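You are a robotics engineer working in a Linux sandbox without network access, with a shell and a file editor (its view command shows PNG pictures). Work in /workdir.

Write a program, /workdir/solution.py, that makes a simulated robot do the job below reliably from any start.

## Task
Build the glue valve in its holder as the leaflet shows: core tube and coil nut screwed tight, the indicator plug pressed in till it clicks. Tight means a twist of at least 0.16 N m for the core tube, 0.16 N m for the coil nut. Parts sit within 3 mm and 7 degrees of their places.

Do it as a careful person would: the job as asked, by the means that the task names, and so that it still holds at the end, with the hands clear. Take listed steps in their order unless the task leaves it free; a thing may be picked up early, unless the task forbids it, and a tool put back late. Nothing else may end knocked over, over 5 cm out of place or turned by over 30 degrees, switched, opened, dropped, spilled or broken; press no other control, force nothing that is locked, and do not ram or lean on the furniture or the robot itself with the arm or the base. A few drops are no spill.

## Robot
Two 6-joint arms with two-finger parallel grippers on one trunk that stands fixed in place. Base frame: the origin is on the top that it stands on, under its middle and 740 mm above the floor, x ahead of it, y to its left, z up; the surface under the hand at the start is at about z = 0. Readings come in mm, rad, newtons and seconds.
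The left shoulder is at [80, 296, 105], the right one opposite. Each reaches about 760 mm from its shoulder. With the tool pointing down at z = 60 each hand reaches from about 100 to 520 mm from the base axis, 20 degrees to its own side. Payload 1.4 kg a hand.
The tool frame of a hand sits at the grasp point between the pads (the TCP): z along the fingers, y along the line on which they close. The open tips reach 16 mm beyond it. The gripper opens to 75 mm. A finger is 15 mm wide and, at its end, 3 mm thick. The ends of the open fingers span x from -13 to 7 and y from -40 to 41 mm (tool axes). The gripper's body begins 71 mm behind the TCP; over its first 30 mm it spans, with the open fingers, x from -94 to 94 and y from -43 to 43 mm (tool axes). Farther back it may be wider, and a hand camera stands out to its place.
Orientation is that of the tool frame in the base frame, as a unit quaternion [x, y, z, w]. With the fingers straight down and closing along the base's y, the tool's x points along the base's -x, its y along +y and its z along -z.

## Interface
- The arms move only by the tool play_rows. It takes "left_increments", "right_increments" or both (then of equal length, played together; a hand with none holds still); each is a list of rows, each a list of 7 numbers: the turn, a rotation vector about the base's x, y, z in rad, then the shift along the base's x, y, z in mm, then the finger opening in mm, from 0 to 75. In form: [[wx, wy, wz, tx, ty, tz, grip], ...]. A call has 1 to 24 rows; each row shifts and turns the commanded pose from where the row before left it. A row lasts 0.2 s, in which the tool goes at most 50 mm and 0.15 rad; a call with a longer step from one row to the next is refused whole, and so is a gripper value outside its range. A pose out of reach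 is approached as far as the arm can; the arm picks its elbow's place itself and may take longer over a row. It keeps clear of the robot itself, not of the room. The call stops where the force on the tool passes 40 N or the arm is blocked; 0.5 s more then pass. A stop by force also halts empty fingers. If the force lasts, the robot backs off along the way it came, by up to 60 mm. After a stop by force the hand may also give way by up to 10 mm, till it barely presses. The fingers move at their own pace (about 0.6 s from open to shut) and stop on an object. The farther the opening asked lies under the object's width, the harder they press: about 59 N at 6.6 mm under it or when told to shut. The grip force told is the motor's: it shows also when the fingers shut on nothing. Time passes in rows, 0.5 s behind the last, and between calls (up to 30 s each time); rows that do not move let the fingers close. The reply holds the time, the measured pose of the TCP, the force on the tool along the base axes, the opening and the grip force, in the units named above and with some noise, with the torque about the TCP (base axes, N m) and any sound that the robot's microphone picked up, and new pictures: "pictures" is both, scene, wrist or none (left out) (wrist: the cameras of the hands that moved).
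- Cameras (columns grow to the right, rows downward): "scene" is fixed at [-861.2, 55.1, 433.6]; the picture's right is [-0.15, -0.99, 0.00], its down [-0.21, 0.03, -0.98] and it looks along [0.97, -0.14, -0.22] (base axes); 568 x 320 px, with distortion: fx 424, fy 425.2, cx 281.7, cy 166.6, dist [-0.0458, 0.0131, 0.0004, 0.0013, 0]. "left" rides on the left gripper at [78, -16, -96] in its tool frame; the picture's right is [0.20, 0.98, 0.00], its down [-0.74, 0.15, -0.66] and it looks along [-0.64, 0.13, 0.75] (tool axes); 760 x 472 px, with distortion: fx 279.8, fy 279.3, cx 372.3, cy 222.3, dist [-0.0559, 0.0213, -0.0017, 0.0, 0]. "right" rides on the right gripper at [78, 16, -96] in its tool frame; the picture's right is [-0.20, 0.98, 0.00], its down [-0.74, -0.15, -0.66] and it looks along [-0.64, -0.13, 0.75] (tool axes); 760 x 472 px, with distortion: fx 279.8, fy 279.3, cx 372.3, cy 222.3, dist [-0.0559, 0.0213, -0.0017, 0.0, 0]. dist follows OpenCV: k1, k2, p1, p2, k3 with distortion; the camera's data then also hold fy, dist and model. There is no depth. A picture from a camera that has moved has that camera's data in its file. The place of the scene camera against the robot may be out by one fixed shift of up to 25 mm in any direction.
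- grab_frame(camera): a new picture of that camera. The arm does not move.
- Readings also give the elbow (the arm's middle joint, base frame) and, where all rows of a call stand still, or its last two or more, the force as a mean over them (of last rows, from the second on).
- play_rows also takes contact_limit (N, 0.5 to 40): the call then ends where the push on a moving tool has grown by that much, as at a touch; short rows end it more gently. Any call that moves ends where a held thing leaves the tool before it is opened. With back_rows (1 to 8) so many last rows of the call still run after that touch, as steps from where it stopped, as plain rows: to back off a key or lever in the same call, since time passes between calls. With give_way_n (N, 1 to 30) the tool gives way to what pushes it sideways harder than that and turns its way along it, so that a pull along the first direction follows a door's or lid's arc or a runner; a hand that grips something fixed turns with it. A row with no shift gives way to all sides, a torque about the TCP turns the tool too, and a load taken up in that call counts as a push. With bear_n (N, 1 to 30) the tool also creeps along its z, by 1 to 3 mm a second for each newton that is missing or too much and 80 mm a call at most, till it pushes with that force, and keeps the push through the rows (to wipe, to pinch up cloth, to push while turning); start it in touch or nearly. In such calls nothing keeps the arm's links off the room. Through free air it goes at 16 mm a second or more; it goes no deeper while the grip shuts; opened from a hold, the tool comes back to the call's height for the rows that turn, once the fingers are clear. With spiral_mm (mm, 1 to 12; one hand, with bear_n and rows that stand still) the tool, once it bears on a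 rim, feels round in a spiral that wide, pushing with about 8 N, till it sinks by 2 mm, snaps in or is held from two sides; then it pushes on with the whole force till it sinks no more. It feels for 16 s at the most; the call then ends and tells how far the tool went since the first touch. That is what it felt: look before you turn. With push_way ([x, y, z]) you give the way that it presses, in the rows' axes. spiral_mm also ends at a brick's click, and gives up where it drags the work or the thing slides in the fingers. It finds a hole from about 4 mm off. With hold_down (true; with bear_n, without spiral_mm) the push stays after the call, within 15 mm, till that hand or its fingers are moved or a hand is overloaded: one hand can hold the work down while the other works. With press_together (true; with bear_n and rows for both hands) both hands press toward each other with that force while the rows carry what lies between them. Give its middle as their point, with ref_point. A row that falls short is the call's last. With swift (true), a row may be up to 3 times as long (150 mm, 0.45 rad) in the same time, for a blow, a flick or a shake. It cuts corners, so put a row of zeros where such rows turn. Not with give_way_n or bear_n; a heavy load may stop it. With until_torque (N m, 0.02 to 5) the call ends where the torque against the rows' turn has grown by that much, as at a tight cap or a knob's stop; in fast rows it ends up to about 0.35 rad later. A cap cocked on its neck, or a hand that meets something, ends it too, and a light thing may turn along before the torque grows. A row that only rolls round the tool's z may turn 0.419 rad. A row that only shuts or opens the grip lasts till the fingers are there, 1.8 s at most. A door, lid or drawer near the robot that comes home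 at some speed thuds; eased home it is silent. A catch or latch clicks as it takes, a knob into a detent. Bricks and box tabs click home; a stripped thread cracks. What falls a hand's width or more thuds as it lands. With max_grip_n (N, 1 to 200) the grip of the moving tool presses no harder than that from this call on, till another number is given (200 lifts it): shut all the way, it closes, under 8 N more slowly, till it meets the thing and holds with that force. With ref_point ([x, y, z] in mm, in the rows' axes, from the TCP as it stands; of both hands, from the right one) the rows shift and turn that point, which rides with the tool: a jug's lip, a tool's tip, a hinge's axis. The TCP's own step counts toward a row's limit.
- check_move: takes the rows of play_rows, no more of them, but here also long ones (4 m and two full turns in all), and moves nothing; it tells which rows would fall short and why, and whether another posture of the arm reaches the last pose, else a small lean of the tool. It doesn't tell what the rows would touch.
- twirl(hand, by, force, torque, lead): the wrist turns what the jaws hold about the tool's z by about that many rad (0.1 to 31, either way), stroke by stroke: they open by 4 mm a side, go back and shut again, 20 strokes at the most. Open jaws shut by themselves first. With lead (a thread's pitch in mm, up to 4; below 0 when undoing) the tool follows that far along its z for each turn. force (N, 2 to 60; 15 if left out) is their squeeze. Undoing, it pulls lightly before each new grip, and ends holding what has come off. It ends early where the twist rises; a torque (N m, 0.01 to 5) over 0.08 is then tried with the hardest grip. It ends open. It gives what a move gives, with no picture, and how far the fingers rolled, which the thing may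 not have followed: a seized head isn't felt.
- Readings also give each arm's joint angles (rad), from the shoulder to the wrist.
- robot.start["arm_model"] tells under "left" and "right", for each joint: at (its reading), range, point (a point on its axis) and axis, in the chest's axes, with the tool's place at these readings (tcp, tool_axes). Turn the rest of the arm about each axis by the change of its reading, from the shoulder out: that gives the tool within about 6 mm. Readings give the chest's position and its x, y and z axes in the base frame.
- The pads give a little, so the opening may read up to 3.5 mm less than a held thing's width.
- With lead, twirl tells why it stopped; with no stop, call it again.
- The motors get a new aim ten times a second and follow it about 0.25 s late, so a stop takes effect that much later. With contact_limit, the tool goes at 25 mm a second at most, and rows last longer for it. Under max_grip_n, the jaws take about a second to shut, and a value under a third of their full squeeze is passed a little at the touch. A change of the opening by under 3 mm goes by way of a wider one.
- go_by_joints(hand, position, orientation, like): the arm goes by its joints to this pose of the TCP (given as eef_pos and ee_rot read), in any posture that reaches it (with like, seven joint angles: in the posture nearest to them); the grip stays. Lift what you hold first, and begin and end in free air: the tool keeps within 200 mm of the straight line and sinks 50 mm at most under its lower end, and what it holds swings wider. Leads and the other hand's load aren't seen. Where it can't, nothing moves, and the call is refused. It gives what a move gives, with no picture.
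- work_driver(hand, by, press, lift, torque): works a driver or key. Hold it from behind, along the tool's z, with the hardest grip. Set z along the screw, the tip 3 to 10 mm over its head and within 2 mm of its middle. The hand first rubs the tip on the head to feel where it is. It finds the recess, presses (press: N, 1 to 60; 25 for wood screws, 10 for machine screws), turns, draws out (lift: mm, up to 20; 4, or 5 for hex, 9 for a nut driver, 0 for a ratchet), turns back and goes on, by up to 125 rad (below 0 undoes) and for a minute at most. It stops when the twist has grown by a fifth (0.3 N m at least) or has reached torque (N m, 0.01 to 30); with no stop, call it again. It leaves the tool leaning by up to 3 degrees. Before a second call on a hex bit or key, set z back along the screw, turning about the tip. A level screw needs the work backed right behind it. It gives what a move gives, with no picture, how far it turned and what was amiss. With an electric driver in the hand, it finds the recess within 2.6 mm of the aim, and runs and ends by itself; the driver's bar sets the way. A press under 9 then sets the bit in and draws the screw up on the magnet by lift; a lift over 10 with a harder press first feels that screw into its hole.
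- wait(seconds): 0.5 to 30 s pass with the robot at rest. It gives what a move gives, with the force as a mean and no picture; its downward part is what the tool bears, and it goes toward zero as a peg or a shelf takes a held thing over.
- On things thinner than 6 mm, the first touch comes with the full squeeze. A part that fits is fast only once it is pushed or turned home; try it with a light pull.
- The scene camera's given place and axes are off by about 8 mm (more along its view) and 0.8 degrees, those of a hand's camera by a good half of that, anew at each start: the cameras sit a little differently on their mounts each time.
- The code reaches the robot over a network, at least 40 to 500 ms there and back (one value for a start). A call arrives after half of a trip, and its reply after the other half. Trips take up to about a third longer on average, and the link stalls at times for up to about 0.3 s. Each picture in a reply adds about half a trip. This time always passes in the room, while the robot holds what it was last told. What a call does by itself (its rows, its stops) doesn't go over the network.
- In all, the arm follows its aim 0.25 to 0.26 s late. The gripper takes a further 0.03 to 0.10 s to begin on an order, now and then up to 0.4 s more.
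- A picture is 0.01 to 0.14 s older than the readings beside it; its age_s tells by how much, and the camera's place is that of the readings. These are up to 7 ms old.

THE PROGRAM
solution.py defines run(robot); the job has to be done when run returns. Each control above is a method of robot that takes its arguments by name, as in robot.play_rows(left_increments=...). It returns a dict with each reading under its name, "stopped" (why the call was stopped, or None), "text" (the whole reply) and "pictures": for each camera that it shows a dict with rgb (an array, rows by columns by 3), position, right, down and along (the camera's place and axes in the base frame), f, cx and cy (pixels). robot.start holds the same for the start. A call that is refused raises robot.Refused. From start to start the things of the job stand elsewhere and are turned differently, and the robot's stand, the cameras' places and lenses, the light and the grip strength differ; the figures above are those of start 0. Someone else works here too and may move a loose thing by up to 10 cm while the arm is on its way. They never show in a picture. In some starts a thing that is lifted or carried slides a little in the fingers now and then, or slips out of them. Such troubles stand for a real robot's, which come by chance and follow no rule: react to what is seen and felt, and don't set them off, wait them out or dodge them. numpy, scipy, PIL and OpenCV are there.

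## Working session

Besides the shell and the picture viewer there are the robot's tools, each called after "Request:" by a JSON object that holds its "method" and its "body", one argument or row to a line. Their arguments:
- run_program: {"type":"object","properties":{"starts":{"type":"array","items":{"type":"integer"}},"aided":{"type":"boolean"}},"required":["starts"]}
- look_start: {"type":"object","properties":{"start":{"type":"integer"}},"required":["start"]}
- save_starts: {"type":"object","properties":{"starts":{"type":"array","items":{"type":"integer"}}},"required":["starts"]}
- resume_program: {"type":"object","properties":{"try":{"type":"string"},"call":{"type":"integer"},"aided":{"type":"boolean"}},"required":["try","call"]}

Start 0 reads:
time_s: 0.0
left_eef_pos: [298.9, 243.0, 127.7]
left_ee_rot: [0.002, 1.0, -0.005, -0.002]
left_force: [-0.5, 0.3, -0.2]
left_moment: [-0.02, 0.0, -0.01]
left_opening: 75.0
left_grasp_force: 0.1
left_joint angles: [0.192, 0.063, 0.0, 1.751, 1.33, 1.559, 0.188]
left_elbow: [96.0, 293.1, 369.0]
right_eef_pos: [396.4, -294.2, 126.0]
right_ee_rot: [0.001, 1.0, 0.005, -0.005]
right_force: [-0.7, 0.6, 0.4]
right_moment: [-0.02, 0.02, 0.0]
right_opening: 75.0
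right_grasp_force: 0.0
right_joint angles: [0.01, 0.436, 0.0, 1.29, 1.426, 1.56, 0.012]
right_elbow: [192.2, -298.7, 343.9]
chest position: [-0.0, -0.2, 105.2]
chest axes: [[1.0, 0.0, 0.0], [0.0, 1.0, 0.0], [0.0, 0.0, 1.0]]
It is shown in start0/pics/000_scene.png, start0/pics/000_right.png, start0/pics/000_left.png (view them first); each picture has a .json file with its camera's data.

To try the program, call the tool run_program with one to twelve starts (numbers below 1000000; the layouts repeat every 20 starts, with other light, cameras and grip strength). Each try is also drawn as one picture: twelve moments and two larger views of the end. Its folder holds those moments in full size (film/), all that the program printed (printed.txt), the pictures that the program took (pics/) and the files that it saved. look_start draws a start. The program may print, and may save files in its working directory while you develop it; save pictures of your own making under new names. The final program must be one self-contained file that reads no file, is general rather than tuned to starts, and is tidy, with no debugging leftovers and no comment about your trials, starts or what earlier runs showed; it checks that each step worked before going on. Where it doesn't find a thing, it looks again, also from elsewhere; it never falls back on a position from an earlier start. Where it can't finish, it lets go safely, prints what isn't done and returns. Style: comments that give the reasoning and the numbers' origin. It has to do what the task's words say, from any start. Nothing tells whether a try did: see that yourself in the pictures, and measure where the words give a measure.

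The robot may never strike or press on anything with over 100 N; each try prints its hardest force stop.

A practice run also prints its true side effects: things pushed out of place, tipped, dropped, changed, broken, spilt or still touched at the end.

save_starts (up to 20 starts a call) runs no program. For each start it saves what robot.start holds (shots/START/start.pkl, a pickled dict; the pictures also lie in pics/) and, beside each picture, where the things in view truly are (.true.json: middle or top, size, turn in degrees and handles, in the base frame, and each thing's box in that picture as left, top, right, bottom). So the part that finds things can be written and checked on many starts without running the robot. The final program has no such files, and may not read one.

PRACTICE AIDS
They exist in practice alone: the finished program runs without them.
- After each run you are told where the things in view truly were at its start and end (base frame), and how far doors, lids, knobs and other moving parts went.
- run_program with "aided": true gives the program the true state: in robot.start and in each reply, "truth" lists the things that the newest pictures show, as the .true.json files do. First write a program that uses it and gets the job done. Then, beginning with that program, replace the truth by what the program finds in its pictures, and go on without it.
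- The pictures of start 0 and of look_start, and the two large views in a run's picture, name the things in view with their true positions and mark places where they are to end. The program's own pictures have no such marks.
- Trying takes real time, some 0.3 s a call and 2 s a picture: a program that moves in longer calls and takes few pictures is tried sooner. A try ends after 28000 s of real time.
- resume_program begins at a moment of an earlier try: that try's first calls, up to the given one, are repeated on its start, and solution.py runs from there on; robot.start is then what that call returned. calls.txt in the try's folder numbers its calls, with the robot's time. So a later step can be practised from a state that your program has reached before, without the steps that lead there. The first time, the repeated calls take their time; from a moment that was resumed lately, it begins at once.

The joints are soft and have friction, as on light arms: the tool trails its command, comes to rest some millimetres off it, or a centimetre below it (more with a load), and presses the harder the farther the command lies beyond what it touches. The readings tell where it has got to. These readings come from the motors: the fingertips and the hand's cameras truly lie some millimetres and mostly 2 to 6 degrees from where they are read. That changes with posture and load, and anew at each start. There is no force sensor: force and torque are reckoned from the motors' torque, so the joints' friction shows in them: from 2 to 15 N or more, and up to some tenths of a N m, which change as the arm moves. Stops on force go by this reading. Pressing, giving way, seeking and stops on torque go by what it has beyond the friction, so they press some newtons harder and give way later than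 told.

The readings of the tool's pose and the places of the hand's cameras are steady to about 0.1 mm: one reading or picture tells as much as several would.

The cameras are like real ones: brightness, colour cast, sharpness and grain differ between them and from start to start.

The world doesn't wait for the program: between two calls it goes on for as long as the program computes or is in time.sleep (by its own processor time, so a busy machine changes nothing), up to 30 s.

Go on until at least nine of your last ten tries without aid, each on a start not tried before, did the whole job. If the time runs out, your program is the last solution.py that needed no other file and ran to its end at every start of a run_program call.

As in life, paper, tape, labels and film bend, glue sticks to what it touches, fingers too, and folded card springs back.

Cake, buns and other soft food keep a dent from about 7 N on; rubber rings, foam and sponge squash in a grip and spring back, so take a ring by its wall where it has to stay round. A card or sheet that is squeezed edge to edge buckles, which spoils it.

```bash
cd /workdir && ls -laR . | head -50 && cat start0/pics/*.json; nproc; free -g; python3 -c "import cv2, scipy, numpy; print(cv2.__version__, scipy.__version__, numpy.__version__)"; pip list 2>/dev/null
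```

```text
.:
total 16
drwxr-xr-x  4 agent agent 4096 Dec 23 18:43 .
drwxr-xr-x 22 root  root  4096 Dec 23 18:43 ..
drwxr-xr-x  2 agent agent 4096 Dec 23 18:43 pics
drwxr-xr-x  3 agent agent 4096 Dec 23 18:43 start0

./pics:
total 8
drwxr-xr-x 2 agent agent 4096 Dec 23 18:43 .
drwxr-xr-x 4 agent agent 4096 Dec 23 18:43 ..

./start0:
total 12
drwxr-xr-x 3 agent agent 4096 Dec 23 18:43 .
drwxr-xr-x 4 agent agent 4096 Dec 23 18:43 ..
drwxr-xr-x 2 agent agent 4096 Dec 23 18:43 pics

./start0/pics:
total 1196
drwxr-xr-x 2 agent agent   4096 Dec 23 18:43 .
drwxr-xr-x 3 agent agent   4096 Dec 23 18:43 ..
-rw-r--r-- 1 agent agent    267 Jan  1  1970 000_left.json
-rw-r--r-- 1 agent agent 492360 Jan  1  1970 000_left.png
-rw-r--r-- 1 agent agent    272 Jan  1  1970 000_right.json
-rw-r--r-- 1 agent agent 433031 Jan  1  1970 000_right.png
-rw-r--r-- 1 agent agent    273 Jan  1  1970 000_scene.json
-rw-r--r-- 1 agent agent 272288 Jan  1  1970 000_scene.png
{"position": [221.3, 227.7, 225.0], "right": [-0.2, 0.9797, -0.0109], "down": [0.7419, 0.1587, 0.6515], "along": [0.64, 0.1222, -0.7586], "f": 279.8, "cx": 372.3, "cy": 222.3, "fy": 279.3, "dist": [-0.0559, 0.0213, -0.0017, 0.0, 0], "model": "radial", "age_s": 0.113}{"position": [319.5, -278.5, 223.1], "right": [0.2047, 0.9788, 0.0071], "down": [0.745, -0.1606, 0.6474], "along": [0.6348, -0.1273, -0.7622], "f": 279.8, "cx": 372.3, "cy": 222.3, "fy": 279.3, "dist": [-0.0559, 0.0213, -0.0017, 0.0, 0], "model": "radial", "age_s": 0.109}{"position": [-861.2, 55.1, 433.6], "right": [-0.1483, -0.9889, 0.0], "down": [-0.2143, 0.0321, -0.9762], "along": [0.9654, -0.1447, -0.2167], "f": 424.0, "cx": 281.7, "cy": 166.6, "fy": 425.2, "dist": [-0.0458, 0.0131, 0.0004, 0.0013, 0], "model": "radial", "age_s": 0.12}2
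               total        used        free      shared  buff/cache   available
Mem:               3           0           3           0           0           3
Swap:              0           0           0
4.12.0 1.16.1 2.3.5
```

View /workdir/start0/pics/000_scene.png

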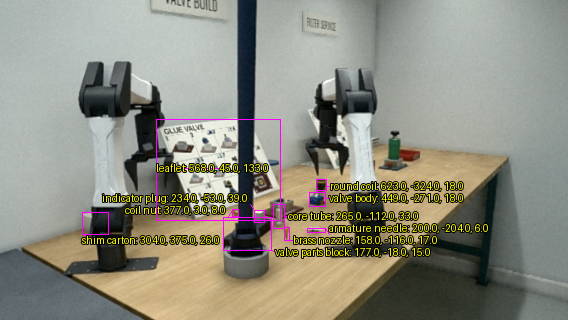

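View /workdir/start0/pics/000_right.png

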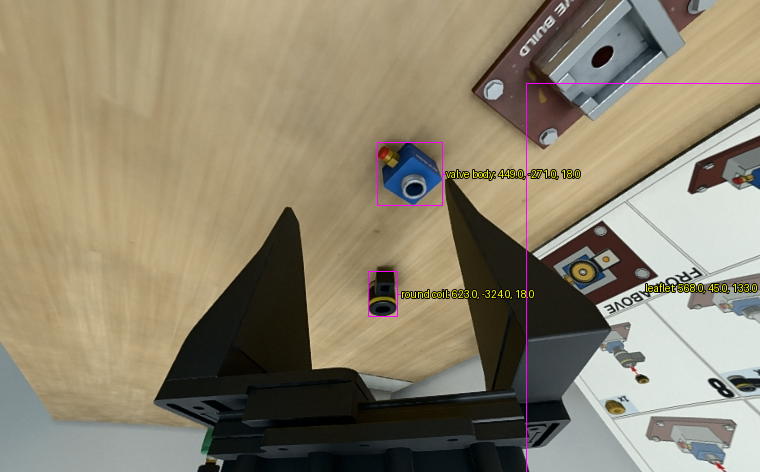

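View /workdir/start0/pics/000_left.png

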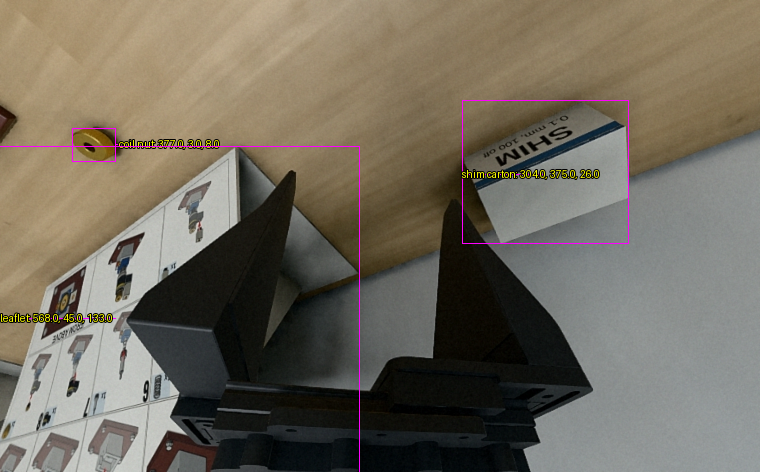

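Request:
{"method": "save_starts", "body": {
  "starts": [0,1,2,3,4,5,6,7,8,9,10,11,12,13,14,15,16,17,18,19]
}}

```text
shots/0: start.pkl, pics/000_scene.true.json, pics/000_right.true.json, pics/000_left.true.json
shots/1: start.pkl, pics/000_scene.true.json, pics/000_right.true.json, pics/000_left.true.json
shots/2: start.pkl, pics/000_scene.true.json, pics/000_right.true.json, pics/000_left.true.json
shots/3: start.pkl, pics/000_scene.true.json, pics/000_right.true.json, pics/000_left.true.json
shots/4: start.pkl, pics/000_scene.true.json, pics/000_right.true.json, pics/000_left.true.json
shots/5: start.pkl, pics/000_scene.true.json, pics/000_right.true.json, pics/000_left.true.json
shots/6: start.pkl, pics/000_scene.true.json, pics/000_right.true.json, pics/000_left.true.json
shots/7: start.pkl, pics/000_scene.true.json, pics/000_right.true.json, pics/000_left.true.json
shots/8: start.pkl, pics/000_scene.true.json, pics/000_right.true.json, pics/000_left.true.json
shots/9: start.pkl, pics/000_scene.true.json, pics/000_right.true.json, pics/000_left.true.json
shots/10: start.pkl, pics/000_scene.true.json, pics/000_right.true.json, pics/000_left.true.json
shots/11: start.pkl, pics/000_scene.true.json, pics/000_right.true.json, pics/000_left.true.json
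shots/12: start.pkl, pics/000_scene.true.json, pics/000_right.true.json, pics/000_left.true.json
shots/13: start.pkl, pics/000_scene.true.json, pics/000_right.true.json, pics/000_left.true.json
shots/14: start.pkl, pics/000_scene.true.json, pics/000_right.true.json, pics/000_left.true.json
shots/15: start.pkl, pics/000_scene.true.json, pics/000_right.true.json, pics/000_left.true.json
shots/16: start.pkl, pics/000_scene.true.json, pics/000_right.true.json, pics/000_left.true.json
shots/17: start.pkl, pics/000_scene.true.json, pics/000_right.true.json, pics/000_left.true.json
shots/18: start.pkl, pics/000_scene.true.json, pics/000_right.true.json, pics/000_left.true.json
shots/19: start.pkl, pics/000_scene.true.json, pics/000_right.true.json, pics/000_left.true.json
```

Request:
{"method": "look_start", "body": {
  "start": 1
}}

```text
time_s: 0.0
left_eef_pos: [397.6, 294.2, 117.3]
left_ee_rot: [-0.002, 1.0, -0.005, -0.002]
left_force: [0.4, -0.2, -0.7]
left_moment: [-0.03, 0.0, 0.02]
left_opening: 75.0
left_grasp_force: 0.1
left_joint angles: [0.01, 0.433, 0.0, 1.328, 1.384, 1.56, 0.014]
left_elbow: [191.2, 299.1, 344.8]
right_eef_pos: [397.6, -294.0, 124.9]
right_ee_rot: [0.004, 1.0, 0.006, -0.005]
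right_force: [-0.3, 0.4, -0.2]
right_moment: [0.03, -0.04, 0.03]
right_opening: 75.0
right_grasp_force: 0.0
right_joint angles: [0.009, 0.442, 0.0, 1.285, 1.424, 1.557, 0.016]
right_elbow: [193.2, -299.0, 343.9]
chest position: [-0.1, -0.2, 105.1]
chest axes: [[1.0, 0.0, 0.0], [0.0, 1.0, 0.0], [0.0, 0.0, 1.0]]
pictures: runs/002_start1/pics/000_scene.png, runs/002_start1/pics/000_right.png, runs/002_start1/pics/000_left.png
```

```bash
cd /workdir && cat shots/0/pics/000_scene.true.json; echo; cat shots/0/pics/000_right.true.json; echo; python3 -c "
import pickle
d=pickle.load(open('shots/0/start.pkl','rb'))
for k,v in d.items():
    if k=='pictures':
        for c,p in v.items(): print(c,{a:(b if a!='rgb' else b.shape) for a,b in p.items()})
    else: print(k,repr(v))
"
```

```text
{"time_s": 0.0, "things": [{"name": "valve body", "centre": [449.0, -271.0, 18.0], "size": [50.0, 36.0, 36.0], "yaw": -141.0, "tilt": 0, "foot_top_z": [0.0, 36.0], "box": [309, 192, 325, 206]}, {"name": "brass nozzle", "centre": [158.0, -116.0, 17.0], "size": [13.0, 13.0, 34.0], "yaw": -11.0, "tilt": 0, "foot_top_z": [0.0, 34.0], "box": [284, 227, 289, 240]}, {"name": "armature needle", "centre": [200.0, -204.0, 6.0], "size": [13.0, 13.0, 48.0], "yaw": 168.0, "tilt": 90, "foot_top_z": [0.0, 13.0], "box": [307, 228, 325, 232]}, {"name": "round coil", "centre": [623.0, -324.0, 18.0], "size": [63.0, 36.0, 36.0], "yaw": -17.0, "tilt": 0, "foot_top_z": [0.0, 36.0], "box": [316, 179, 326, 190]}, {"name": "core tube", "centre": [265.0, -112.0, 33.0], "size": [30.0, 30.0, 65.0], "yaw": -31.0, "tilt": 0, "foot_top_z": [0.0, 65.0], "box": [273, 204, 284, 228]}, {"name": "coil nut", "centre": [377.0, 3.0, 8.0], "size": [26.0, 26.0, 16.0], "yaw": 53.0, "tilt": 0, "foot_top_z": [0.0, 16.0], "box": [232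, 209, 238, 216]}, {"name": "indicator plug", "centre": [234.0, -53.0, 39.0], "size": [22.0, 18.0, 35.0], "yaw": -32.0, "tilt": 0, "foot_top_z": [21.0, 56.0], "box": [254, 210, 264, 222]}, {"name": "shim carton", "centre": [304.0, 375.0, 26.0], "size": [95.0, 62.0, 52.0], "yaw": -45.0, "tilt": 0, "foot_top_z": [0.0, 52.0], "box": [82, 212, 108, 234]}, {"name": "valve parts block", "centre": [177.0, -18.0, 15.0], "size": [180.0, 52.0, 30.0], "yaw": -32.0, "tilt": 0, "foot_top_z": [0.0, 30.0], "box": [223, 217, 271, 250]}, {"name": "leaflet", "centre": [568.0, 45.0, 133.0], "size": [420.0, 193.0, 265.0], "yaw": -45.0, "tilt": 0, "foot_top_z": [0.0, 265.0], "box": [156, 119, 280, 220]}]}
{"time_s": 0.0, "things": [{"name": "valve body", "centre": [449.0, -271.0, 18.0], "size": [50.0, 36.0, 36.0], "yaw": -141.0, "tilt": 0, "foot_top_z": [0.0, 36.0], "box": [377, 142, 442, 205]}, {"name": "brass nozzle", "centre": [158.0, -116.0, 17.0], "size": [13.0, 13.0, 34.0], "yaw": -11.0, "tilt": 0, "foot_top_z": [0.0, 34.0]}, {"name": "armature needle", "centre": [200.0, -204.0, 6.0], "size": [13.0, 13.0, 48.0], "yaw": 168.0, "tilt": 90, "foot_top_z": [0.0, 13.0]}, {"name": "round coil", "centre": [623.0, -324.0, 18.0], "size": [63.0, 36.0, 36.0], "yaw": -17.0, "tilt": 0, "foot_top_z": [0.0, 36.0], "box": [368, 271, 397, 316]}, {"name": "core tube", "centre": [265.0, -112.0, 33.0], "size": [30.0, 30.0, 65.0], "yaw": -31.0, "tilt": 0, "foot_top_z": [0.0, 65.0]}, {"name": "coil nut", "centre": [377.0, 3.0, 8.0], "size": [26.0, 26.0, 16.0], "yaw": 53.0, "tilt": 0, "foot_top_z": [0.0, 16.0]}, {"name": "indicator plug", "centre": [234.0, -53.0, 39.0], "size": [22.0, 18.0, 35.0], "yaw": -32.0, "tilt": 0, "foot_top_z": [21.0, 56.0]}, {"name": "shim carton", "centre": [304.0, 375.0, 26.0], "size":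 [95.0, 62.0, 52.0], "yaw": -45.0, "tilt": 0, "foot_top_z": [0.0, 52.0]}, {"name": "valve parts block", "centre": [177.0, -18.0, 15.0], "size": [180.0, 52.0, 30.0], "yaw": -32.0, "tilt": 0, "foot_top_z": [0.0, 30.0]}, {"name": "leaflet", "centre": [568.0, 45.0, 133.0], "size": [420.0, 193.0, 265.0], "yaw": -45.0, "tilt": 0, "foot_top_z": [0.0, 265.0], "box": [526, 83, 812, 494]}]}
stopped None
text 'time_s: 0.0\nleft_eef_pos: [298.9, 243.0, 127.7]\nleft_ee_rot: [0.002, 1.0, -0.005, -0.002]\nleft_force: [-0.5, 0.3, -0.2]\nleft_moment: [-0.02, 0.0, -0.01]\nleft_opening: 75.0\nleft_grasp_force: 0.1\nleft_joint angles: [0.192, 0.063, 0.0, 1.751, 1.33, 1.559, 0.188]\nleft_elbow: [96.0, 293.1, 369.0]\nright_eef_pos: [396.4, -294.2, 126.0]\nright_ee_rot: [0.001, 1.0, 0.005, -0.005]\nright_force: [-0.7, 0.6, 0.4]\nright_moment: [-0.02, 0.02, 0.0]\nright_opening: 75.0\nright_grasp_force: 0.0\nright_joint angles: [0.01, 0.436, 0.0, 1.29, 1.426, 1.56, 0.012]\nright_elbow: [192.2, -298.7, 343.9]\nchest position: [-0.0, -0.2, 105.2]\nchest axes: [[1.0, 0.0, 0.0], [0.0, 1.0, 0.0], [0.0, 0.0, 1.0]]'
time_s 0.0
left_eef_pos [298.9, 243.0, 127.7]
left_ee_rot [0.002, 1.0, -0.005, -0.002]
left_force [-0.5, 0.3, -0.2]
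left_moment [-0.02, 0.0, -0.01]
left_opening 75.0
left_grasp_force 0.1
left_joint angles [0.192, 0.063, 0.0, 1.751, 1.33, 1.559, 0.188]
left_elbow [96.0, 293.1, 369.0]
right_eef_pos [396.4, -294.2, 126.0]
right_ee_rot [0.001, 1.0, 0.005, -0.005]
right_force [-0.7, 0.6, 0.4]
right_moment [-0.02, 0.02, 0.0]
right_opening 75.0
right_grasp_force 0.0
right_joint angles [0.01, 0.436, 0.0, 1.29, 1.426, 1.56, 0.012]
right_elbow [192.2, -298.7, 343.9]
chest position [-0.0, -0.2, 105.2]
chest axes [[1.0, 0.0, 0.0], [0.0, 1.0, 0.0], [0.0, 0.0, 1.0]]
scene {'position': array([-861.2,   55.1,  433.6]), 'right': array([-0.1483, -0.9889,  0.    ]), 'down': array([-0.2143,  0.0321, -0.9762]), 'along': array([ 0.9654, -0.1447, -0.2167]), 'f': 424.0, 'cx': 281.7, 'cy': 166.6, 'fy': 425.2, 'dist': array([-0.0458,  0.0131,  0.0004,  0.0013,  0.    ]), 'model': 'radial', 'age_s': 0.12, 'rgb': (320, 568, 3)}
right {'position': array([ 319.5, -278.5,  223.1]), 'right': array([0.2047, 0.9788, 0.0071]), 'down': array([ 0.745 , -0.1606,  0.6474]), 'along': array([ 0.6348, -0.1273, -0.7622]), 'f': 279.8, 'cx': 372.3, 'cy': 222.3, 'fy': 279.3, 'dist': array([-0.0559,  0.0213, -0.0017,  0.    ,  0.    ]), 'model': 'radial', 'age_s': 0.109, 'rgb': (472, 760, 3)}
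left {'position': array([221.3, 227.7, 225. ]), 'right': array([-0.2   ,  0.9797, -0.0109]), 'down': array([0.7419, 0.1587, 0.6515]), 'along': array([ 0.64  ,  0.1222, -0.7586]), 'f': 279.8, 'cx': 372.3, 'cy': 222.3, 'fy': 279.3, 'dist': array([-0.0559,  0.0213, -0.0017,  0.    ,  0.    ]), 'model': 'radial', 'age_s': 0.113, 'rgb': (472, 760, 3)}
arm_model {'left': {'at': [0.19251, 0.06353, 0.0, 1.75057, 1.32942, 1.55928, 0.18902], 'range': [[-2.58309, 3.01942], [-1.53589, 2.05949], [0.0, 0.0], [0.03491, 3.05433], [-1.53589, 1.53589], [0.03491, 3.10669], [-2.05949, 2.05949]], 'point': [[60.0, 300.0, -40.9], [79.6, 296.1, 0.0], [79.6, 296.1, 0.0], [96.1, 292.9, 263.5], [343.7, 244.7, 262.7], [382.3, 237.2, 188.6], [343.4, 244.4, 153.4]], 'axis': [[0.0, 0.0, -1.0], [0.1913, 0.9815, 0.0], [0.0, 0.0, 0.0], [0.1913, 0.9815, 0.0], [0.1913, 0.9815, 0.0], [0.9815, -0.1913, -0.0018], [0.004, 0.0109, 0.9999]], 'slides': [False, False, False, False, False, False, False], 'tcp': [298.9, 243.1, 22.6], 'tool_axes': [[-1.0, 0.0035, 0.0039], [0.0035, 0.9999, -0.0109], [-0.004, -0.0109, -0.9999]]}, 'right': {'at': [0.0103, 0.43633, 0.0, 1.2891, 1.42593, 1.55998, 0.01274], 'range': [[-2.58309, 3.01942], [-1.53589, 2.05949], [0.0, 0.0], [0.03491, 3.05433], [-1.53589, 1.53589], [0.03491, 3.10669], [-2.05949, 2.05949]], 'point': [[60.0, -300.0, -40.9], [80.0, -299.8, 0.0], [80.0, -299.8, 0.0], [191.6, -298.6, 239.3], [442.9, -296.0, 260.9], [481.6, -295.7, 186.5], [441.8, -295.7, 151.6]], 'axis': [[0.0, 0.0, 1.0], [-0.0103, 0.9999, 0.0], [0.0, 0.0, 0.0], [-0.0103, 0.9999, 0.0], [-0.0103, 0.9999, 0.0], [-0.9999, -0.0103, 0.0098], [-0.0099, 0.0106, -0.9999]], 'slides': [False, False, False, False, False, False, False], 'tcp': [396.5, -294.2, 21.0], 'tool_axes': [[-0.9999, 0.0024, 0.01], [0.0025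, 0.9999, 0.0106], [-0.0099, 0.0106, -0.9999]]}}
```

View /workdir/runs/002_start1/pics/000_scene.png

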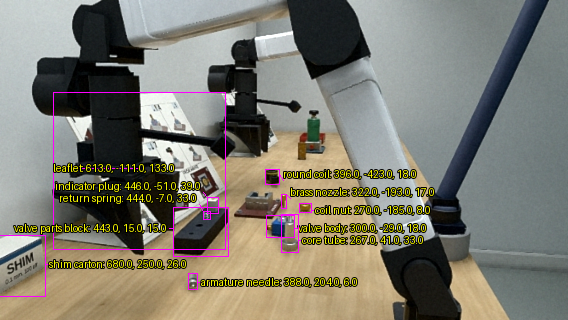

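View /workdir/runs/002_start1/pics/000_left.png

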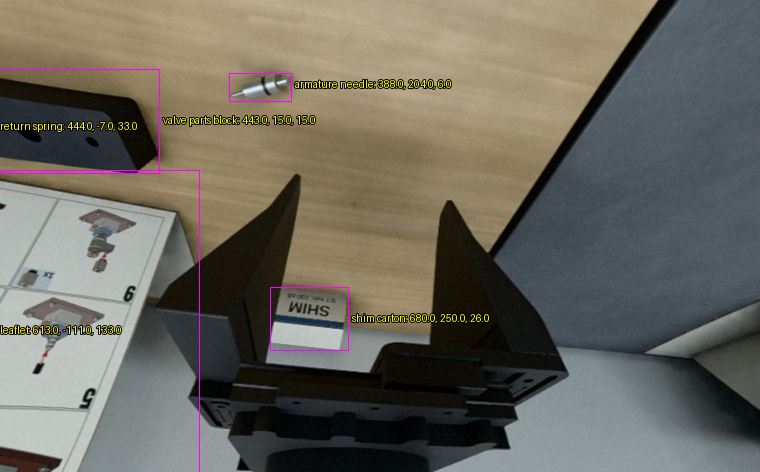

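View /workdir/runs/002_start1/pics/000_right.png

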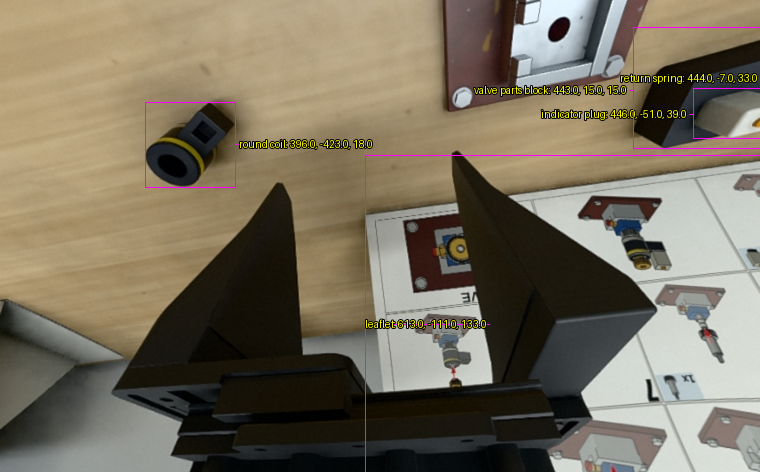

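```bash
cd /workdir && cat > tab.py <<'E'
import json,pickle,glob
for s in range(20):
    T={}
    for c in ['scene','left','right']:
        for t in json.load(open(f'shots/{s}/pics/000_{c}.true.json'))['things']:
            T[t['name']]=t
    d=pickle.load(open(f'shots/{s}/start.pkl','rb'))
    print('==',s,d['left_eef_pos'],d['right_eef_pos'],d['pictures']['scene']['position'],d['pictures']['scene']['f'],d['pictures']['left']['f'],d['pictures']['left']['rgb'].shape)
    for n,t in T.items():
        print('  ',n,[int(x) for x in t['centre']],[int(x) for x in t['size']],int(t['yaw']),t['tilt'],{k:v for k,v in t.items() if k not in('name','centre','size','yaw','tilt','foot_top_z','box')} or '')
E
python3 tab.py
```

```text
== 0 [298.9, 243.0, 127.7] [396.4, -294.2, 126.0] [-861.2   55.1  433.6] 424.0 279.8 (472, 760, 3)
   valve body [449, -271, 18] [50, 36, 36] -141 0 
   brass nozzle [158, -116, 17] [13, 13, 34] -11 0 
   armature needle [200, -204, 6] [13, 13, 48] 168 90 
   round coil [623, -324, 18] [63, 36, 36] -17 0 
   core tube [265, -112, 33] [30, 30, 65] -31 0 
   coil nut [377, 3, 8] [26, 26, 16] 53 0 
   indicator plug [234, -53, 39] [22, 18, 35] -32 0 
   shim carton [304, 375, 26] [95, 62, 52] -45 0 
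   valve parts block [177, -18, 15] [180, 52, 30] -32 0 
   leaflet [568, 45, 133] [420, 193, 265] -45 0 
== 1 [397.6, 294.2, 117.3] [397.6, -294.0, 124.9] [141.5 746.4 314.8] 424.0 279.8 (472, 760, 3)
   valve body [300, -29, 18] [50, 36, 36] -7 0 
   brass nozzle [322, -193, 17] [13, 13, 34] -150 0 
   armature needle [388, 204, 6] [13, 13, 48] -157 90 
   return spring [444, -7, 33] [12, 12, 18] -88 0 
   round coil [396, -423, 18] [63, 36, 36] -64 0 
   core tube [267, 41, 33] [30, 30, 65] 31 0 
   coil nut [270, -185, 8] [26, 26, 16] -136 0 
   indicator plug [446, -51, 39] [22, 18, 35] -88 0 
   leaflet [613, -111, 133] [420, 193, 265] -93 0 
   shim carton [680, 250, 26] [95, 62, 52] -90 0 
   valve parts block [443, 15, 15] [180, 52, 30] -88 0 
== 2 [396.9, 294.5, 117.8] [397.8, -294.6, 124.4] [-92.  794.7 344.3] 424.0 279.8 (472, 760, 3)
   valve body [281, 232, 18] [50, 36, 36] -117 0 
   brass nozzle [377, 440, 17] [13, 13, 34] 16 0 
   armature needle [316, 29, 6] [13, 13, 48] 85 90 
   return spring [460, 344, 33] [12, 12, 18] -99 0 
   round coil [408, -49, 18] [63, 36, 36] 166 0 
   core tube [198, 145, 33] [30, 30, 65] -53 0 
   coil nut [327, -13, 8] [26, 26, 16] 8 0 
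   indicator plug [453, 301, 39] [22, 18, 35] -99 0 
   valve parts block [463, 366, 15] [180, 52, 30] -99 0 
   clogged element [365, -510, 32] [32, 32, 64] -90 0 
   leaflet [634, 130, 133] [420, 193, 265] -90 0 
   grease tub [680, -200, 37] [81, 81, 73] -90 0 
   shim carton [680, 550, 26] [95, 62, 52] -90 0 
   filter cover [345, -710, 89] [52, 52, 94] -90 0 
== 3 [397.7, 293.9, 118.3] [397.5, -294.4, 125.2] [ -175.1 -1082.1   452.1] 424.0 279.8 (472, 760, 3)
   brass nozzle [429, 301, 17] [13, 13, 34] 76 0 
   armature needle [196, 200, 6] [13, 13, 48] -93 90 
   return spring [349, 156, 33] [12, 12, 18] -68 0 
   round coil [246, -193, 18] [63, 36, 36] -158 0 
   core tube [420, -169, 33] [30, 30, 65] -98 0 
   coil nut [309, -132, 8] [26, 26, 16] -156 0 
   indicator plug [366, 115, 39] [22, 18, 35] -68 0 
   valve parts block [341, 176, 15] [180, 52, 30] -68 0 
   grease tub [630, -350, 37] [81, 81, 73] -90 0 
   shim carton [630, 400, 26] [95, 62, 52] -90 0 
   leaflet [569, -34, 133] [420, 193, 265] -90 0 
   clogged element [315, -660, 32] [32, 32, 64] -90 0 
== 4 [396.6, 294.3, 117.1] [397.7, -293.6, 124.7] [ 60.  186.  930.4] 424.0 279.8 (472, 760, 3)
   valve body [429, 285, 18] [50, 36, 36] 0 0 
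   brass nozzle [496, 24, 17] [13, 13, 34] 125 0 
   armature needle [285, -45, 6] [13, 13, 48] -180 90 
   return spring [433, 111, 33] [12, 12, 18] -86 0 
   round coil [245, -193, 18] [63, 36, 36] -31 0 
   core tube [157, 73, 33] [30, 30, 65] -34 0 
   coil nut [453, 8, 8] [26, 26, 16] 152 0 
   indicator plug [436, 67, 39] [22, 18, 35] -86 0 
   valve parts block [432, 133, 15] [180, 52, 30] -86 0 
   shim carton [680, 350, 26] [95, 62, 52] -90 0 
   grease tub [680, -400, 37] [81, 81, 73] -90 0 
   leaflet [634, -70, 133] [420, 193, 265] -90 0 
== 5 [397.6, 294.1, 117.6] [398.0, -293.8, 124.8] [-123.3 1085.9  359.2] 424.0 279.8 (472, 760, 3)
   valve body [306, 153, 18] [50, 36, 36] -99 0 
   brass nozzle [449, 254, 17] [13, 13, 34] -118 0 
   armature needle [331, -115, 6] [13, 13, 48] 166 90 
   return spring [305, 270, 33] [12, 12, 18] -100 0 
   round coil [319, -215, 18] [63, 36, 36] 176 0 
   core tube [228, 29, 33] [30, 30, 65] 43 0 
   indicator plug [298, 227, 39] [22, 18, 35] -100 0 
   valve parts block [309, 292, 15] [180, 52, 30] -100 0 
   grease tub [630, -300, 37] [81, 81, 73] -90 0 
   shim carton [630, 450, 26] [95, 62, 52] -90 0 
   leaflet [559, -17, 133] [420, 193, 265] -90 0 
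   clogged element [315, -610, 32] [32, 32, 64] -90 0 
== 6 [307.0, 294.6, 177.7] [398.3, -294.0, 125.2] [-443.7  182.7  458.4] 424.0 279.8 (472, 760, 3)
   valve body [173, 39, 18] [50, 36, 36] -73 0 
   brass nozzle [375, 27, 17] [13, 13, 34] 2 0 
   armature needle [458, -165, 11] [13, 13, 48] 67 110 
   return spring [283, 75, 33] [12, 12, 18] -33 0 
   round coil [450, -386, 18] [63, 36, 36] -156 0 
   core tube [223, -165, 33] [30, 30, 65] 152 0 
   coil nut [304, -65, 8] [26, 26, 16] 9 0 
   indicator plug [320, 50, 39] [22, 18, 35] -33 0 
   shim carton [304, 375, 26] [95, 62, 52] -45 0 
   valve parts block [265, 87, 15] [180, 52, 30] -33 0 
   leaflet [546, 57, 133] [420, 193, 265] -46 0 
== 7 [398.6, 294.4, 113.3] [397.7, -294.1, 124.6] [-58.5 765.5 307.5] 424.0 279.8 (472, 760, 3)
   valve body [247, 127, 18] [50, 36, 36] 86 0 
   brass nozzle [422, 357, 17] [13, 13, 34] 100 0 
   armature needle [459, -52, 6] [13, 13, 48] -138 90 
   return spring [435, 167, 33] [12, 12, 18] -54 0 
   round coil [407, -135, 18] [63, 36, 36] -24 0 
   core tube [262, 36, 33] [30, 30, 65] -157 0 
   coil nut [482, 54, 8] [26, 26, 16] -162 0 
   indicator plug [461, 131, 39] [22, 18, 35] -54 0 
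   valve parts block [422, 185, 15] [180, 52, 30] -54 0 
   grease tub [680, -300, 37] [81, 81, 73] -90 0 
   clogged element [365, -610, 32] [32, 32, 64] -90 0 
   shim carton [680, 450, 26] [95, 62, 52] -90 0 
   leaflet [634, 30, 133] [420, 193, 265] -90 0 
== 8 [397.7, 294.0, 117.1] [398.7, -294.9, 124.8] [-112.3  800.7  437.8] 424.0 279.8 (472, 760, 3)
   valve body [249, 123, 18] [50, 36, 36] -148 0 
   brass nozzle [223, 320, 17] [13, 13, 34] -77 0 
   armature needle [243, 419, 6] [13, 13, 48] -24 90 
   return spring [436, 374, 33] [12, 12, 18] -53 0 
   round coil [334, -102, 18] [63, 36, 36] -93 0 
   core tube [420, 239, 33] [30, 30, 65] 140 0 
   coil nut [336, -16, 8] [26, 26, 16] -177 0 
   indicator plug [463, 339, 39] [22, 18, 35] -53 0 
   valve parts block [423, 392, 15] [180, 52, 30] -53 0 
   clogged element [365, -510, 32] [32, 32, 64] -90 0 
   leaflet [634, 130, 133] [420, 193, 265] -90 0 
   grease tub [680, -200, 37] [81, 81, 73] -90 0 
   shim carton [680, 550, 26] [95, 62, 52] -90 0 
   filter cover [345, -710, 89] [52, 52, 94] -90 0 
== 9 [396.9, 294.1, 121.7] [395.3, -294.4, 126.3] [-277.4  520.6  309.3] 424.0 279.8 (472, 760, 3)
   valve body [548, 134, 18] [50, 36, 36] 138 0 
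   brass nozzle [347, -65, 17] [13, 13, 34] -90 0 
   armature needle [430, -114, 8] [13, 13, 48] 65 96 
   return spring [412, -6, 33] [12, 12, 18] -81 0 
   round coil [457, -232, 18] [63, 36, 36] -86 0 
   core tube [290, -235, 33] [30, 30, 65] 51 0 
   coil nut [314, -2, 8] [26, 26, 16] 46 0 
   indicator plug [418, -50, 39] [22, 18, 35] -81 0 
   leaflet [607, -225, 133] [420, 193, 265] -86 0 
   valve parts block [408, 15, 15] [180, 52, 30] -81 0 
   shim carton [680, 250, 26] [95, 62, 52] -90 0 
== 10 [398.4, 293.6, 113.3] [397.5, -294.5, 125.0] [-506.9 -755.9  640.6] 424.0 279.8 (472, 760, 3)
   valve body [193, 139, 18] [50, 36, 36] -89 0 
   brass nozzle [384, 81, 15] [13, 13, 34] 133 90 
   armature needle [260, 59, 6] [13, 13, 48] 123 90 
   return spring [435, 222, 33] [12, 12, 18] -115 0 
   round coil [316, -286, 18] [63, 36, 36] 32 0 
   core tube [311, -96, 33] [30, 30, 65] 117 0 
   coil nut [250, 114, 8] [26, 26, 16] -102 0 
   indicator plug [416, 182, 39] [22, 18, 35] -115 0 
   valve parts block [444, 242, 15] [180, 52, 30] -115 0 
   grease tub [680, -300, 37] [81, 81, 73] -90 0 
   clogged element [365, -610, 32] [32, 32, 64] -90 0 
   shim carton [680, 450, 26] [95, 62, 52] -90 0 
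   leaflet [624, 29, 133] [420, 193, 265] -92 0 
== 11 [398.0, 293.8, 117.7] [397.8, -293.9, 124.6] [ 168.2 -823.6  365.9] 424.0 279.8 (472, 760, 3)
   valve body [543, 145, 18] [50, 36, 36] 22 0 
   brass nozzle [256, -30, 17] [13, 13, 34] -95 0 
   armature needle [247, -158, 6] [13, 13, 48] 97 90 
   return spring [448, -5, 33] [12, 12, 18] -75 0 
   round coil [478, -227, 18] [63, 36, 36] -50 0 
   core tube [341, -344, 33] [30, 30, 65] -14 0 
   coil nut [455, -292, 8] [26, 26, 16] -6 0 
   indicator plug [459, -48, 39] [22, 18, 35] -75 0 
   leaflet [634, -170, 133] [420, 193, 265] -90 0 
   valve parts block [443, 16, 15] [180, 52, 30] -75 0 
   shim carton [680, 250, 26] [95, 62, 52] -90 0 
== 12 [307.5, 294.2, 177.1] [398.1, -293.6, 125.1] [  205.1 -1269.5   458.7] 424.0 279.8 (472, 760, 3)
   valve body [255, -168, 18] [50, 36, 36] 26 0 
   brass nozzle [210, -15, 17] [13, 13, 34] 115 0 
   armature needle [143, 248, 6] [13, 13, 48] -58 90 
   round coil [488, -172, 18] [63, 36, 36] -136 0 
   core tube [189, -64, 33] [30, 30, 65] 34 0 
   coil nut [258, -340, 8] [26, 26, 16] 151 0 
   indicator plug [281, 64, 39] [22, 18, 35] -25 0 
   shim carton [233, 445, 26] [95, 62, 52] -45 0 
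   valve parts block [222, 91, 15] [180, 52, 30] -25 0 
   leaflet [498, 116, 133] [420, 193, 265] -45 0 
   grease tub [764, -85, 37] [81, 81, 73] -45 0 
   clogged element [760, -527, 32] [32, 32, 64] -45 0 
== 13 [397.1, 293.6, 117.7] [397.3, -294.1, 125.3] [-859.  1474.3  943.7] 424.0 279.8 (472, 760, 3)
   valve body [434, 285, 18] [50, 36, 36] 98 0 
   armature needle [451, 189, 6] [13, 13, 48] 174 90 
   return spring [312, 315, 33] [12, 12, 18] -93 0 
   round coil [422, 11, 18] [63, 36, 36] 117 0 
   core tube [489, 70, 33] [30, 30, 65] 72 0 
   coil nut [423, -88, 8] [26, 26, 16] -26 0 
   indicator plug [310, 271, 39] [22, 18, 35] -93 0 
   valve parts block [313, 336, 15] [180, 52, 30] -93 0 
   clogged element [365, -510, 32] [32, 32, 64] -90 0 
   leaflet [634, 130, 133] [420, 193, 265] -90 0 
   grease tub [680, -200, 37] [81, 81, 73] -90 0 
   shim carton [680, 550, 26] [95, 62, 52] -90 0 
   filter cover [345, -710, 89] [52, 52, 94] -90 0 
== 14 [397.2, 294.1, 116.8] [398.3, -294.5, 124.0] [110.1 179.5 975.2] 424.0 279.8 (472, 760, 3)
   valve body [414, -214, 18] [50, 36, 36] -35 0 
   brass nozzle [487, 179, 17] [13, 13, 34] 61 0 
   armature needle [568, 155, 6] [13, 13, 48] -140 90 
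   return spring [336, 119, 33] [12, 12, 18] -105 0 
   round coil [160, -101, 18] [63, 36, 36] 118 0 
   core tube [316, -177, 33] [30, 30, 65] -67 0 
   coil nut [261, -22, 8] [26, 26, 16] 74 0 
   indicator plug [325, 77, 39] [22, 18, 35] -105 0 
   valve parts block [341, 141, 15] [180, 52, 30] -105 0 
   leaflet [622, -118, 133] [420, 193, 265] -92 0 
   shim carton [680, 350, 26] [95, 62, 52] -90 0 
   grease tub [680, -400, 37] [81, 81, 73] -90 0 
   clogged element [365, -710, 32] [32, 32, 64] -90 0 
== 15 [397.1, 294.1, 117.8] [397.5, -294.2, 125.2] [-268.4  605.1  426.4] 424.0 279.8 (472, 760, 3)
   valve body [473, 92, 18] [50, 36, 36] -57 0 
   brass nozzle [485, 174, 17] [13, 13, 34] -168 0 
   armature needle [224, -30, 6] [13, 13, 48] 79 90 
   return spring [394, 191, 33] [12, 12, 18] -84 0 
   round coil [129, -122, 18] [63, 36, 36] -160 0 
   core tube [398, -227, 33] [30, 30, 65] -77 0 
   coil nut [476, -55, 8] [26, 26, 16] 17 0 
   indicator plug [398, 148, 39] [22, 18, 35] -84 0 
   valve parts block [391, 213, 15] [180, 52, 30] -84 0 
   grease tub [680, -300, 37] [81, 81, 73] -90 0 
   clogged element [365, -610, 32] [32, 32, 64] -90 0 
   shim carton [680, 450, 26] [95, 62, 52] -90 0 
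   leaflet [626, -3, 133] [420, 193, 265] -92 0 
== 16 [396.8, 293.9, 117.4] [397.5, -294.4, 125.1] [-89.7 713.3 303.3] 424.0 279.8 (472, 760, 3)
   valve body [437, -12, 18] [50, 36, 36] 34 0 
   brass nozzle [210, 220, 17] [13, 13, 34] 152 0 
   armature needle [375, -85, 6] [13, 13, 48] 179 90 
   return spring [389, 223, 33] [12, 12, 18] -72 0 
   round coil [174, -147, 18] [63, 36, 36] 169 0 
   coil nut [250, 134, 8] [26, 26, 16] -86 0 
   indicator plug [403, 181, 39] [22, 18, 35] -72 0 
   valve parts block [383, 244, 15] [180, 52, 30] -72 0 
   grease tub [630, -300, 37] [81, 81, 73] -90 0 
   shim carton [630, 450, 26] [95, 62, 52] -90 0 
   leaflet [584, 30, 133] [420, 193, 265] -90 0 
   clogged element [315, -610, 32] [32, 32, 64] -90 0 
== 17 [397.2, 294.1, 117.1] [397.3, -293.9, 124.9] [-283.6 -562.3  304.5] 424.0 279.8 (472, 760, 3)
   valve body [202, -3, 18] [50, 36, 36] -176 0 
   brass nozzle [441, 25, 17] [13, 13, 34] 56 0 
   armature needle [225, 61, 6] [13, 13, 48] -86 90 
   return spring [229, 198, 33] [12, 12, 18] -107 0 
   round coil [369, -182, 18] [63, 36, 36] -166 0 
   core tube [220, -99, 33] [30, 30, 65] -29 0 
   coil nut [358, 101, 8] [26, 26, 16] 34 0 
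   indicator plug [216, 156, 39] [22, 18, 35] -107 0 
   valve parts block [235, 220, 15] [180, 52, 30] -107 0 
   grease tub [630, -350, 37] [81, 81, 73] -90 0 
   shim carton [630, 400, 26] [95, 62, 52] -90 0 
   leaflet [584, -20, 133] [420, 193, 265] -90 0 
== 18 [397.2, 293.8, 111.6] [397.8, -293.8, 124.2] [-57.3 795.6 318.3] 424.0 279.8 (472, 760, 3)
   valve body [264, 373, 18] [50, 36, 36] 178 0 
   brass nozzle [343, 267, 17] [13, 13, 34] 86 0 
   armature needle [408, -2, 6] [13, 13, 48] 31 90 
   return spring [391, 371, 33] [12, 12, 18] -76 0 
   round coil [537, -117, 18] [63, 36, 36] -43 0 
   core tube [243, 178, 33] [30, 30, 65] 84 0 
   coil nut [218, 102, 8] [26, 26, 16] -107 0 
   indicator plug [401, 329, 39] [22, 18, 35] -76 0 
   valve parts block [385, 393, 15] [180, 52, 30] -76 0 
   clogged element [365, -510, 32] [32, 32, 64] -90 0 
   leaflet [601, 162, 133] [420, 193, 265] -89 0 
   grease tub [680, -200, 37] [81, 81, 73] -90 0 
   filter cover [345, -710, 89] [52, 52, 94] -90 0 
== 19 [396.5, 294.1, 117.4] [397.5, -293.9, 124.7] [ -656.  -1080.4   695.9] 424.0 279.8 (472, 760, 3)
   valve body [323, 172, 18] [50, 36, 36] -7 0 
   armature needle [366, 354, 6] [13, 13, 48] 158 90 
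   return spring [460, 205, 33] [12, 12, 18] -68 0 
   round coil [350, -128, 18] [63, 36, 36] -93 0 
   core tube [203, 135, 33] [30, 30, 65] 150 0 
   coil nut [289, 118, 8] [26, 26, 16] -161 0 
   indicator plug [476, 164, 39] [22, 18, 35] -68 0 
   valve parts block [451, 225, 15] [180, 52, 30] -68 0 
   grease tub [680, -300, 37] [81, 81, 73] -90 0 
   clogged element [365, -610, 32] [32, 32, 64] -90 0 
   shim carton [680, 450, 26] [95, 62, 52] -90 0 
   leaflet [624, 27, 133] [420, 193, 265] -91 0 
```

```bash
cd /workdir && cat > mont.py <<'E'
import sys,cv2,numpy as np
def mont(ims,cols,out,w=None):
    ims=[cv2.imread(i) if isinstance(i,str) else i for i in ims]
    if w: ims=[cv2.resize(i,(w,int(i.shape[0]*w/i.shape[1])),interpolation=cv2.INTER_AREA if w<i.shape[1] else cv2.INTER_CUBIC) for i in ims]
    H=max(i.shape[0] for i in ims);W=max(i.shape[1] for i in ims)
    rows=(len(ims)+cols-1)//cols
    M=np.zeros((rows*H,cols*W,3),np.uint8)
    for k,i in enumerate(ims):
        M[k//cols*H:k//cols*H+i.shape[0],k%cols*W:k%cols*W+i.shape[1]]=i
    cv2.imwrite(out,M)
if __name__=='__main__':
    mont(sys.argv[4:],int(sys.argv[2]),sys.argv[1],int(sys.argv[3]) or None)
E
mkdir -p v; python3 mont.py v/a.png 3 0 $(for s in 2 3 4 5 6 9 10 12 13 14 17 19; do echo shots/$s/pics/000_scene.png; done)
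```

```text
(no output)
```

View /workdir/v/a.png

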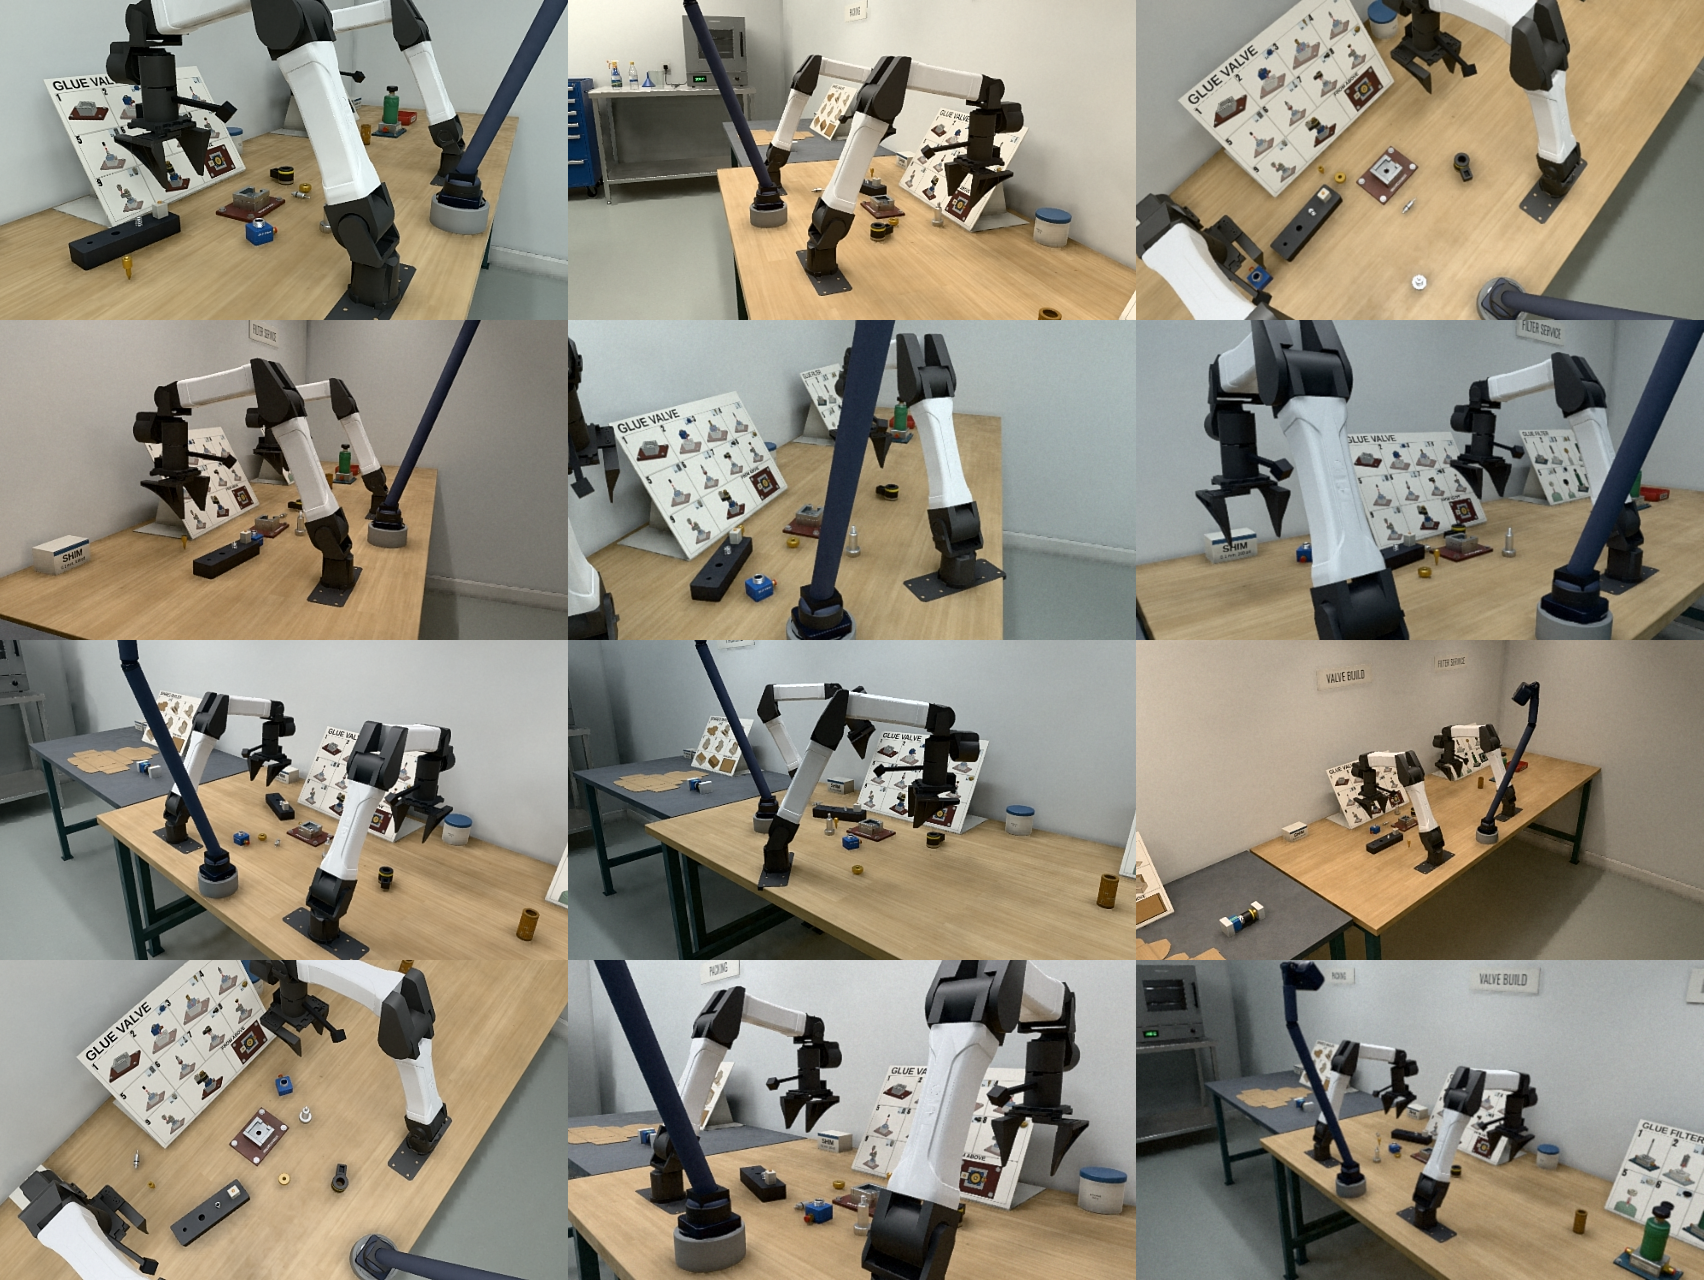

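```bash
cd /workdir && mkdir -p dev && cat > dev/base0.py <<'E'
import numpy as np, cv2, pickle, os, time, sys
from scipy.spatial.transform import Rotation as Rot
DOWN=np.array([[-1.,0,0],[0,1,0],[0,0,-1]])
def Rz(a): return Rot.from_rotvec([0,0,a]).as_matrix()
def Ry(a): return Rot.from_rotvec([0,a,0]).as_matrix()
def Rx(a): return Rot.from_rotvec([a,0,0]).as_matrix()
class X:
    def __init__(s,robot):
        s.r=robot; s.last=robot.start; s.cmd={}; s.grip={}; s.log=[]
        for h in('left','right'):
            s.cmd[h]=s.pose(h); s.grip[h]=75.
    def pose(s,h):
        return np.array(s.last[h+'_eef_pos'],float),Rot.from_quat(s.last[h+'_ee_rot']).as_matrix()
    def go(s,h,p,R=None,grip=None,step=30,astep=.14,pictures=None,hold=0,**kw):
        p0,R0=s.cmd[h]; p=np.array(p,float)
        if R is None: R=R0
        if grip is not None: s.grip[h]=grip
        w=Rot.from_matrix(R@R0.T).as_rotvec(); d=p-p0
        n=int(max(1,np.ceil(np.linalg.norm(d)/step),np.ceil(np.linalg.norm(w)/astep)))
        rows=[[*(w/n),*(d/n),s.grip[h]]]*n+[[0]*6+[s.grip[h]]]*hold
        rows=[[float(x) for x in r] for r in rows]
        while rows:
            a={h+'_increments':rows[:24]}; rows=rows[24:]
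            if pictures and not rows: a['pictures']=pictures
            s.last=s.r.play_rows(**a,**kw)
        s.cmd[h]=(p,R)
        pm,Rm=s.pose(h)
        print(h,'cmd',p.round(1),'err',(pm-p).round(1),np.degrees(Rot.from_matrix(Rm@R.T).as_rotvec()).round(2),'F',s.last[h+'_force'],s.last['stopped'],'t',s.last['time_s'])
        if pictures: s.log.append(s.last)
        return s.last
    def save(s,name='log.pkl'):
        pickle.dump(s.log,open(name,'wb'))
E
cat dev/base0.py > solution.py; cat >> solution.py <<'E'
def run(robot):
    print(os.getcwd(),os.listdir('.'),sys.version,[a for a in dir(robot) if a[0]!='_'])
    print(robot.start.get('truth'))
    x=X(robot)
    h='right'
    R=Ry(-np.radians(50))@DOWN
    x.go(h,[380,-294,250])
    x.go(h,[380,-250,250],R,pictures='wrist',hold=2)
    print(x.last['text']); print(x.last.keys())
    x.go(h,[400,-111,230],R,pictures='wrist',hold=2)
    for (px,pz) in [(555,235),(520,165),(480,100)]:
        for py in [30,-70,-170,-260]:
            x.go(h,[px+0.05*(py+111),py,pz],R,pictures='wrist',hold=2)
        x.go(h,[px-60,-100,pz],R)
    x.save()
E
```

```text
(no output)
```

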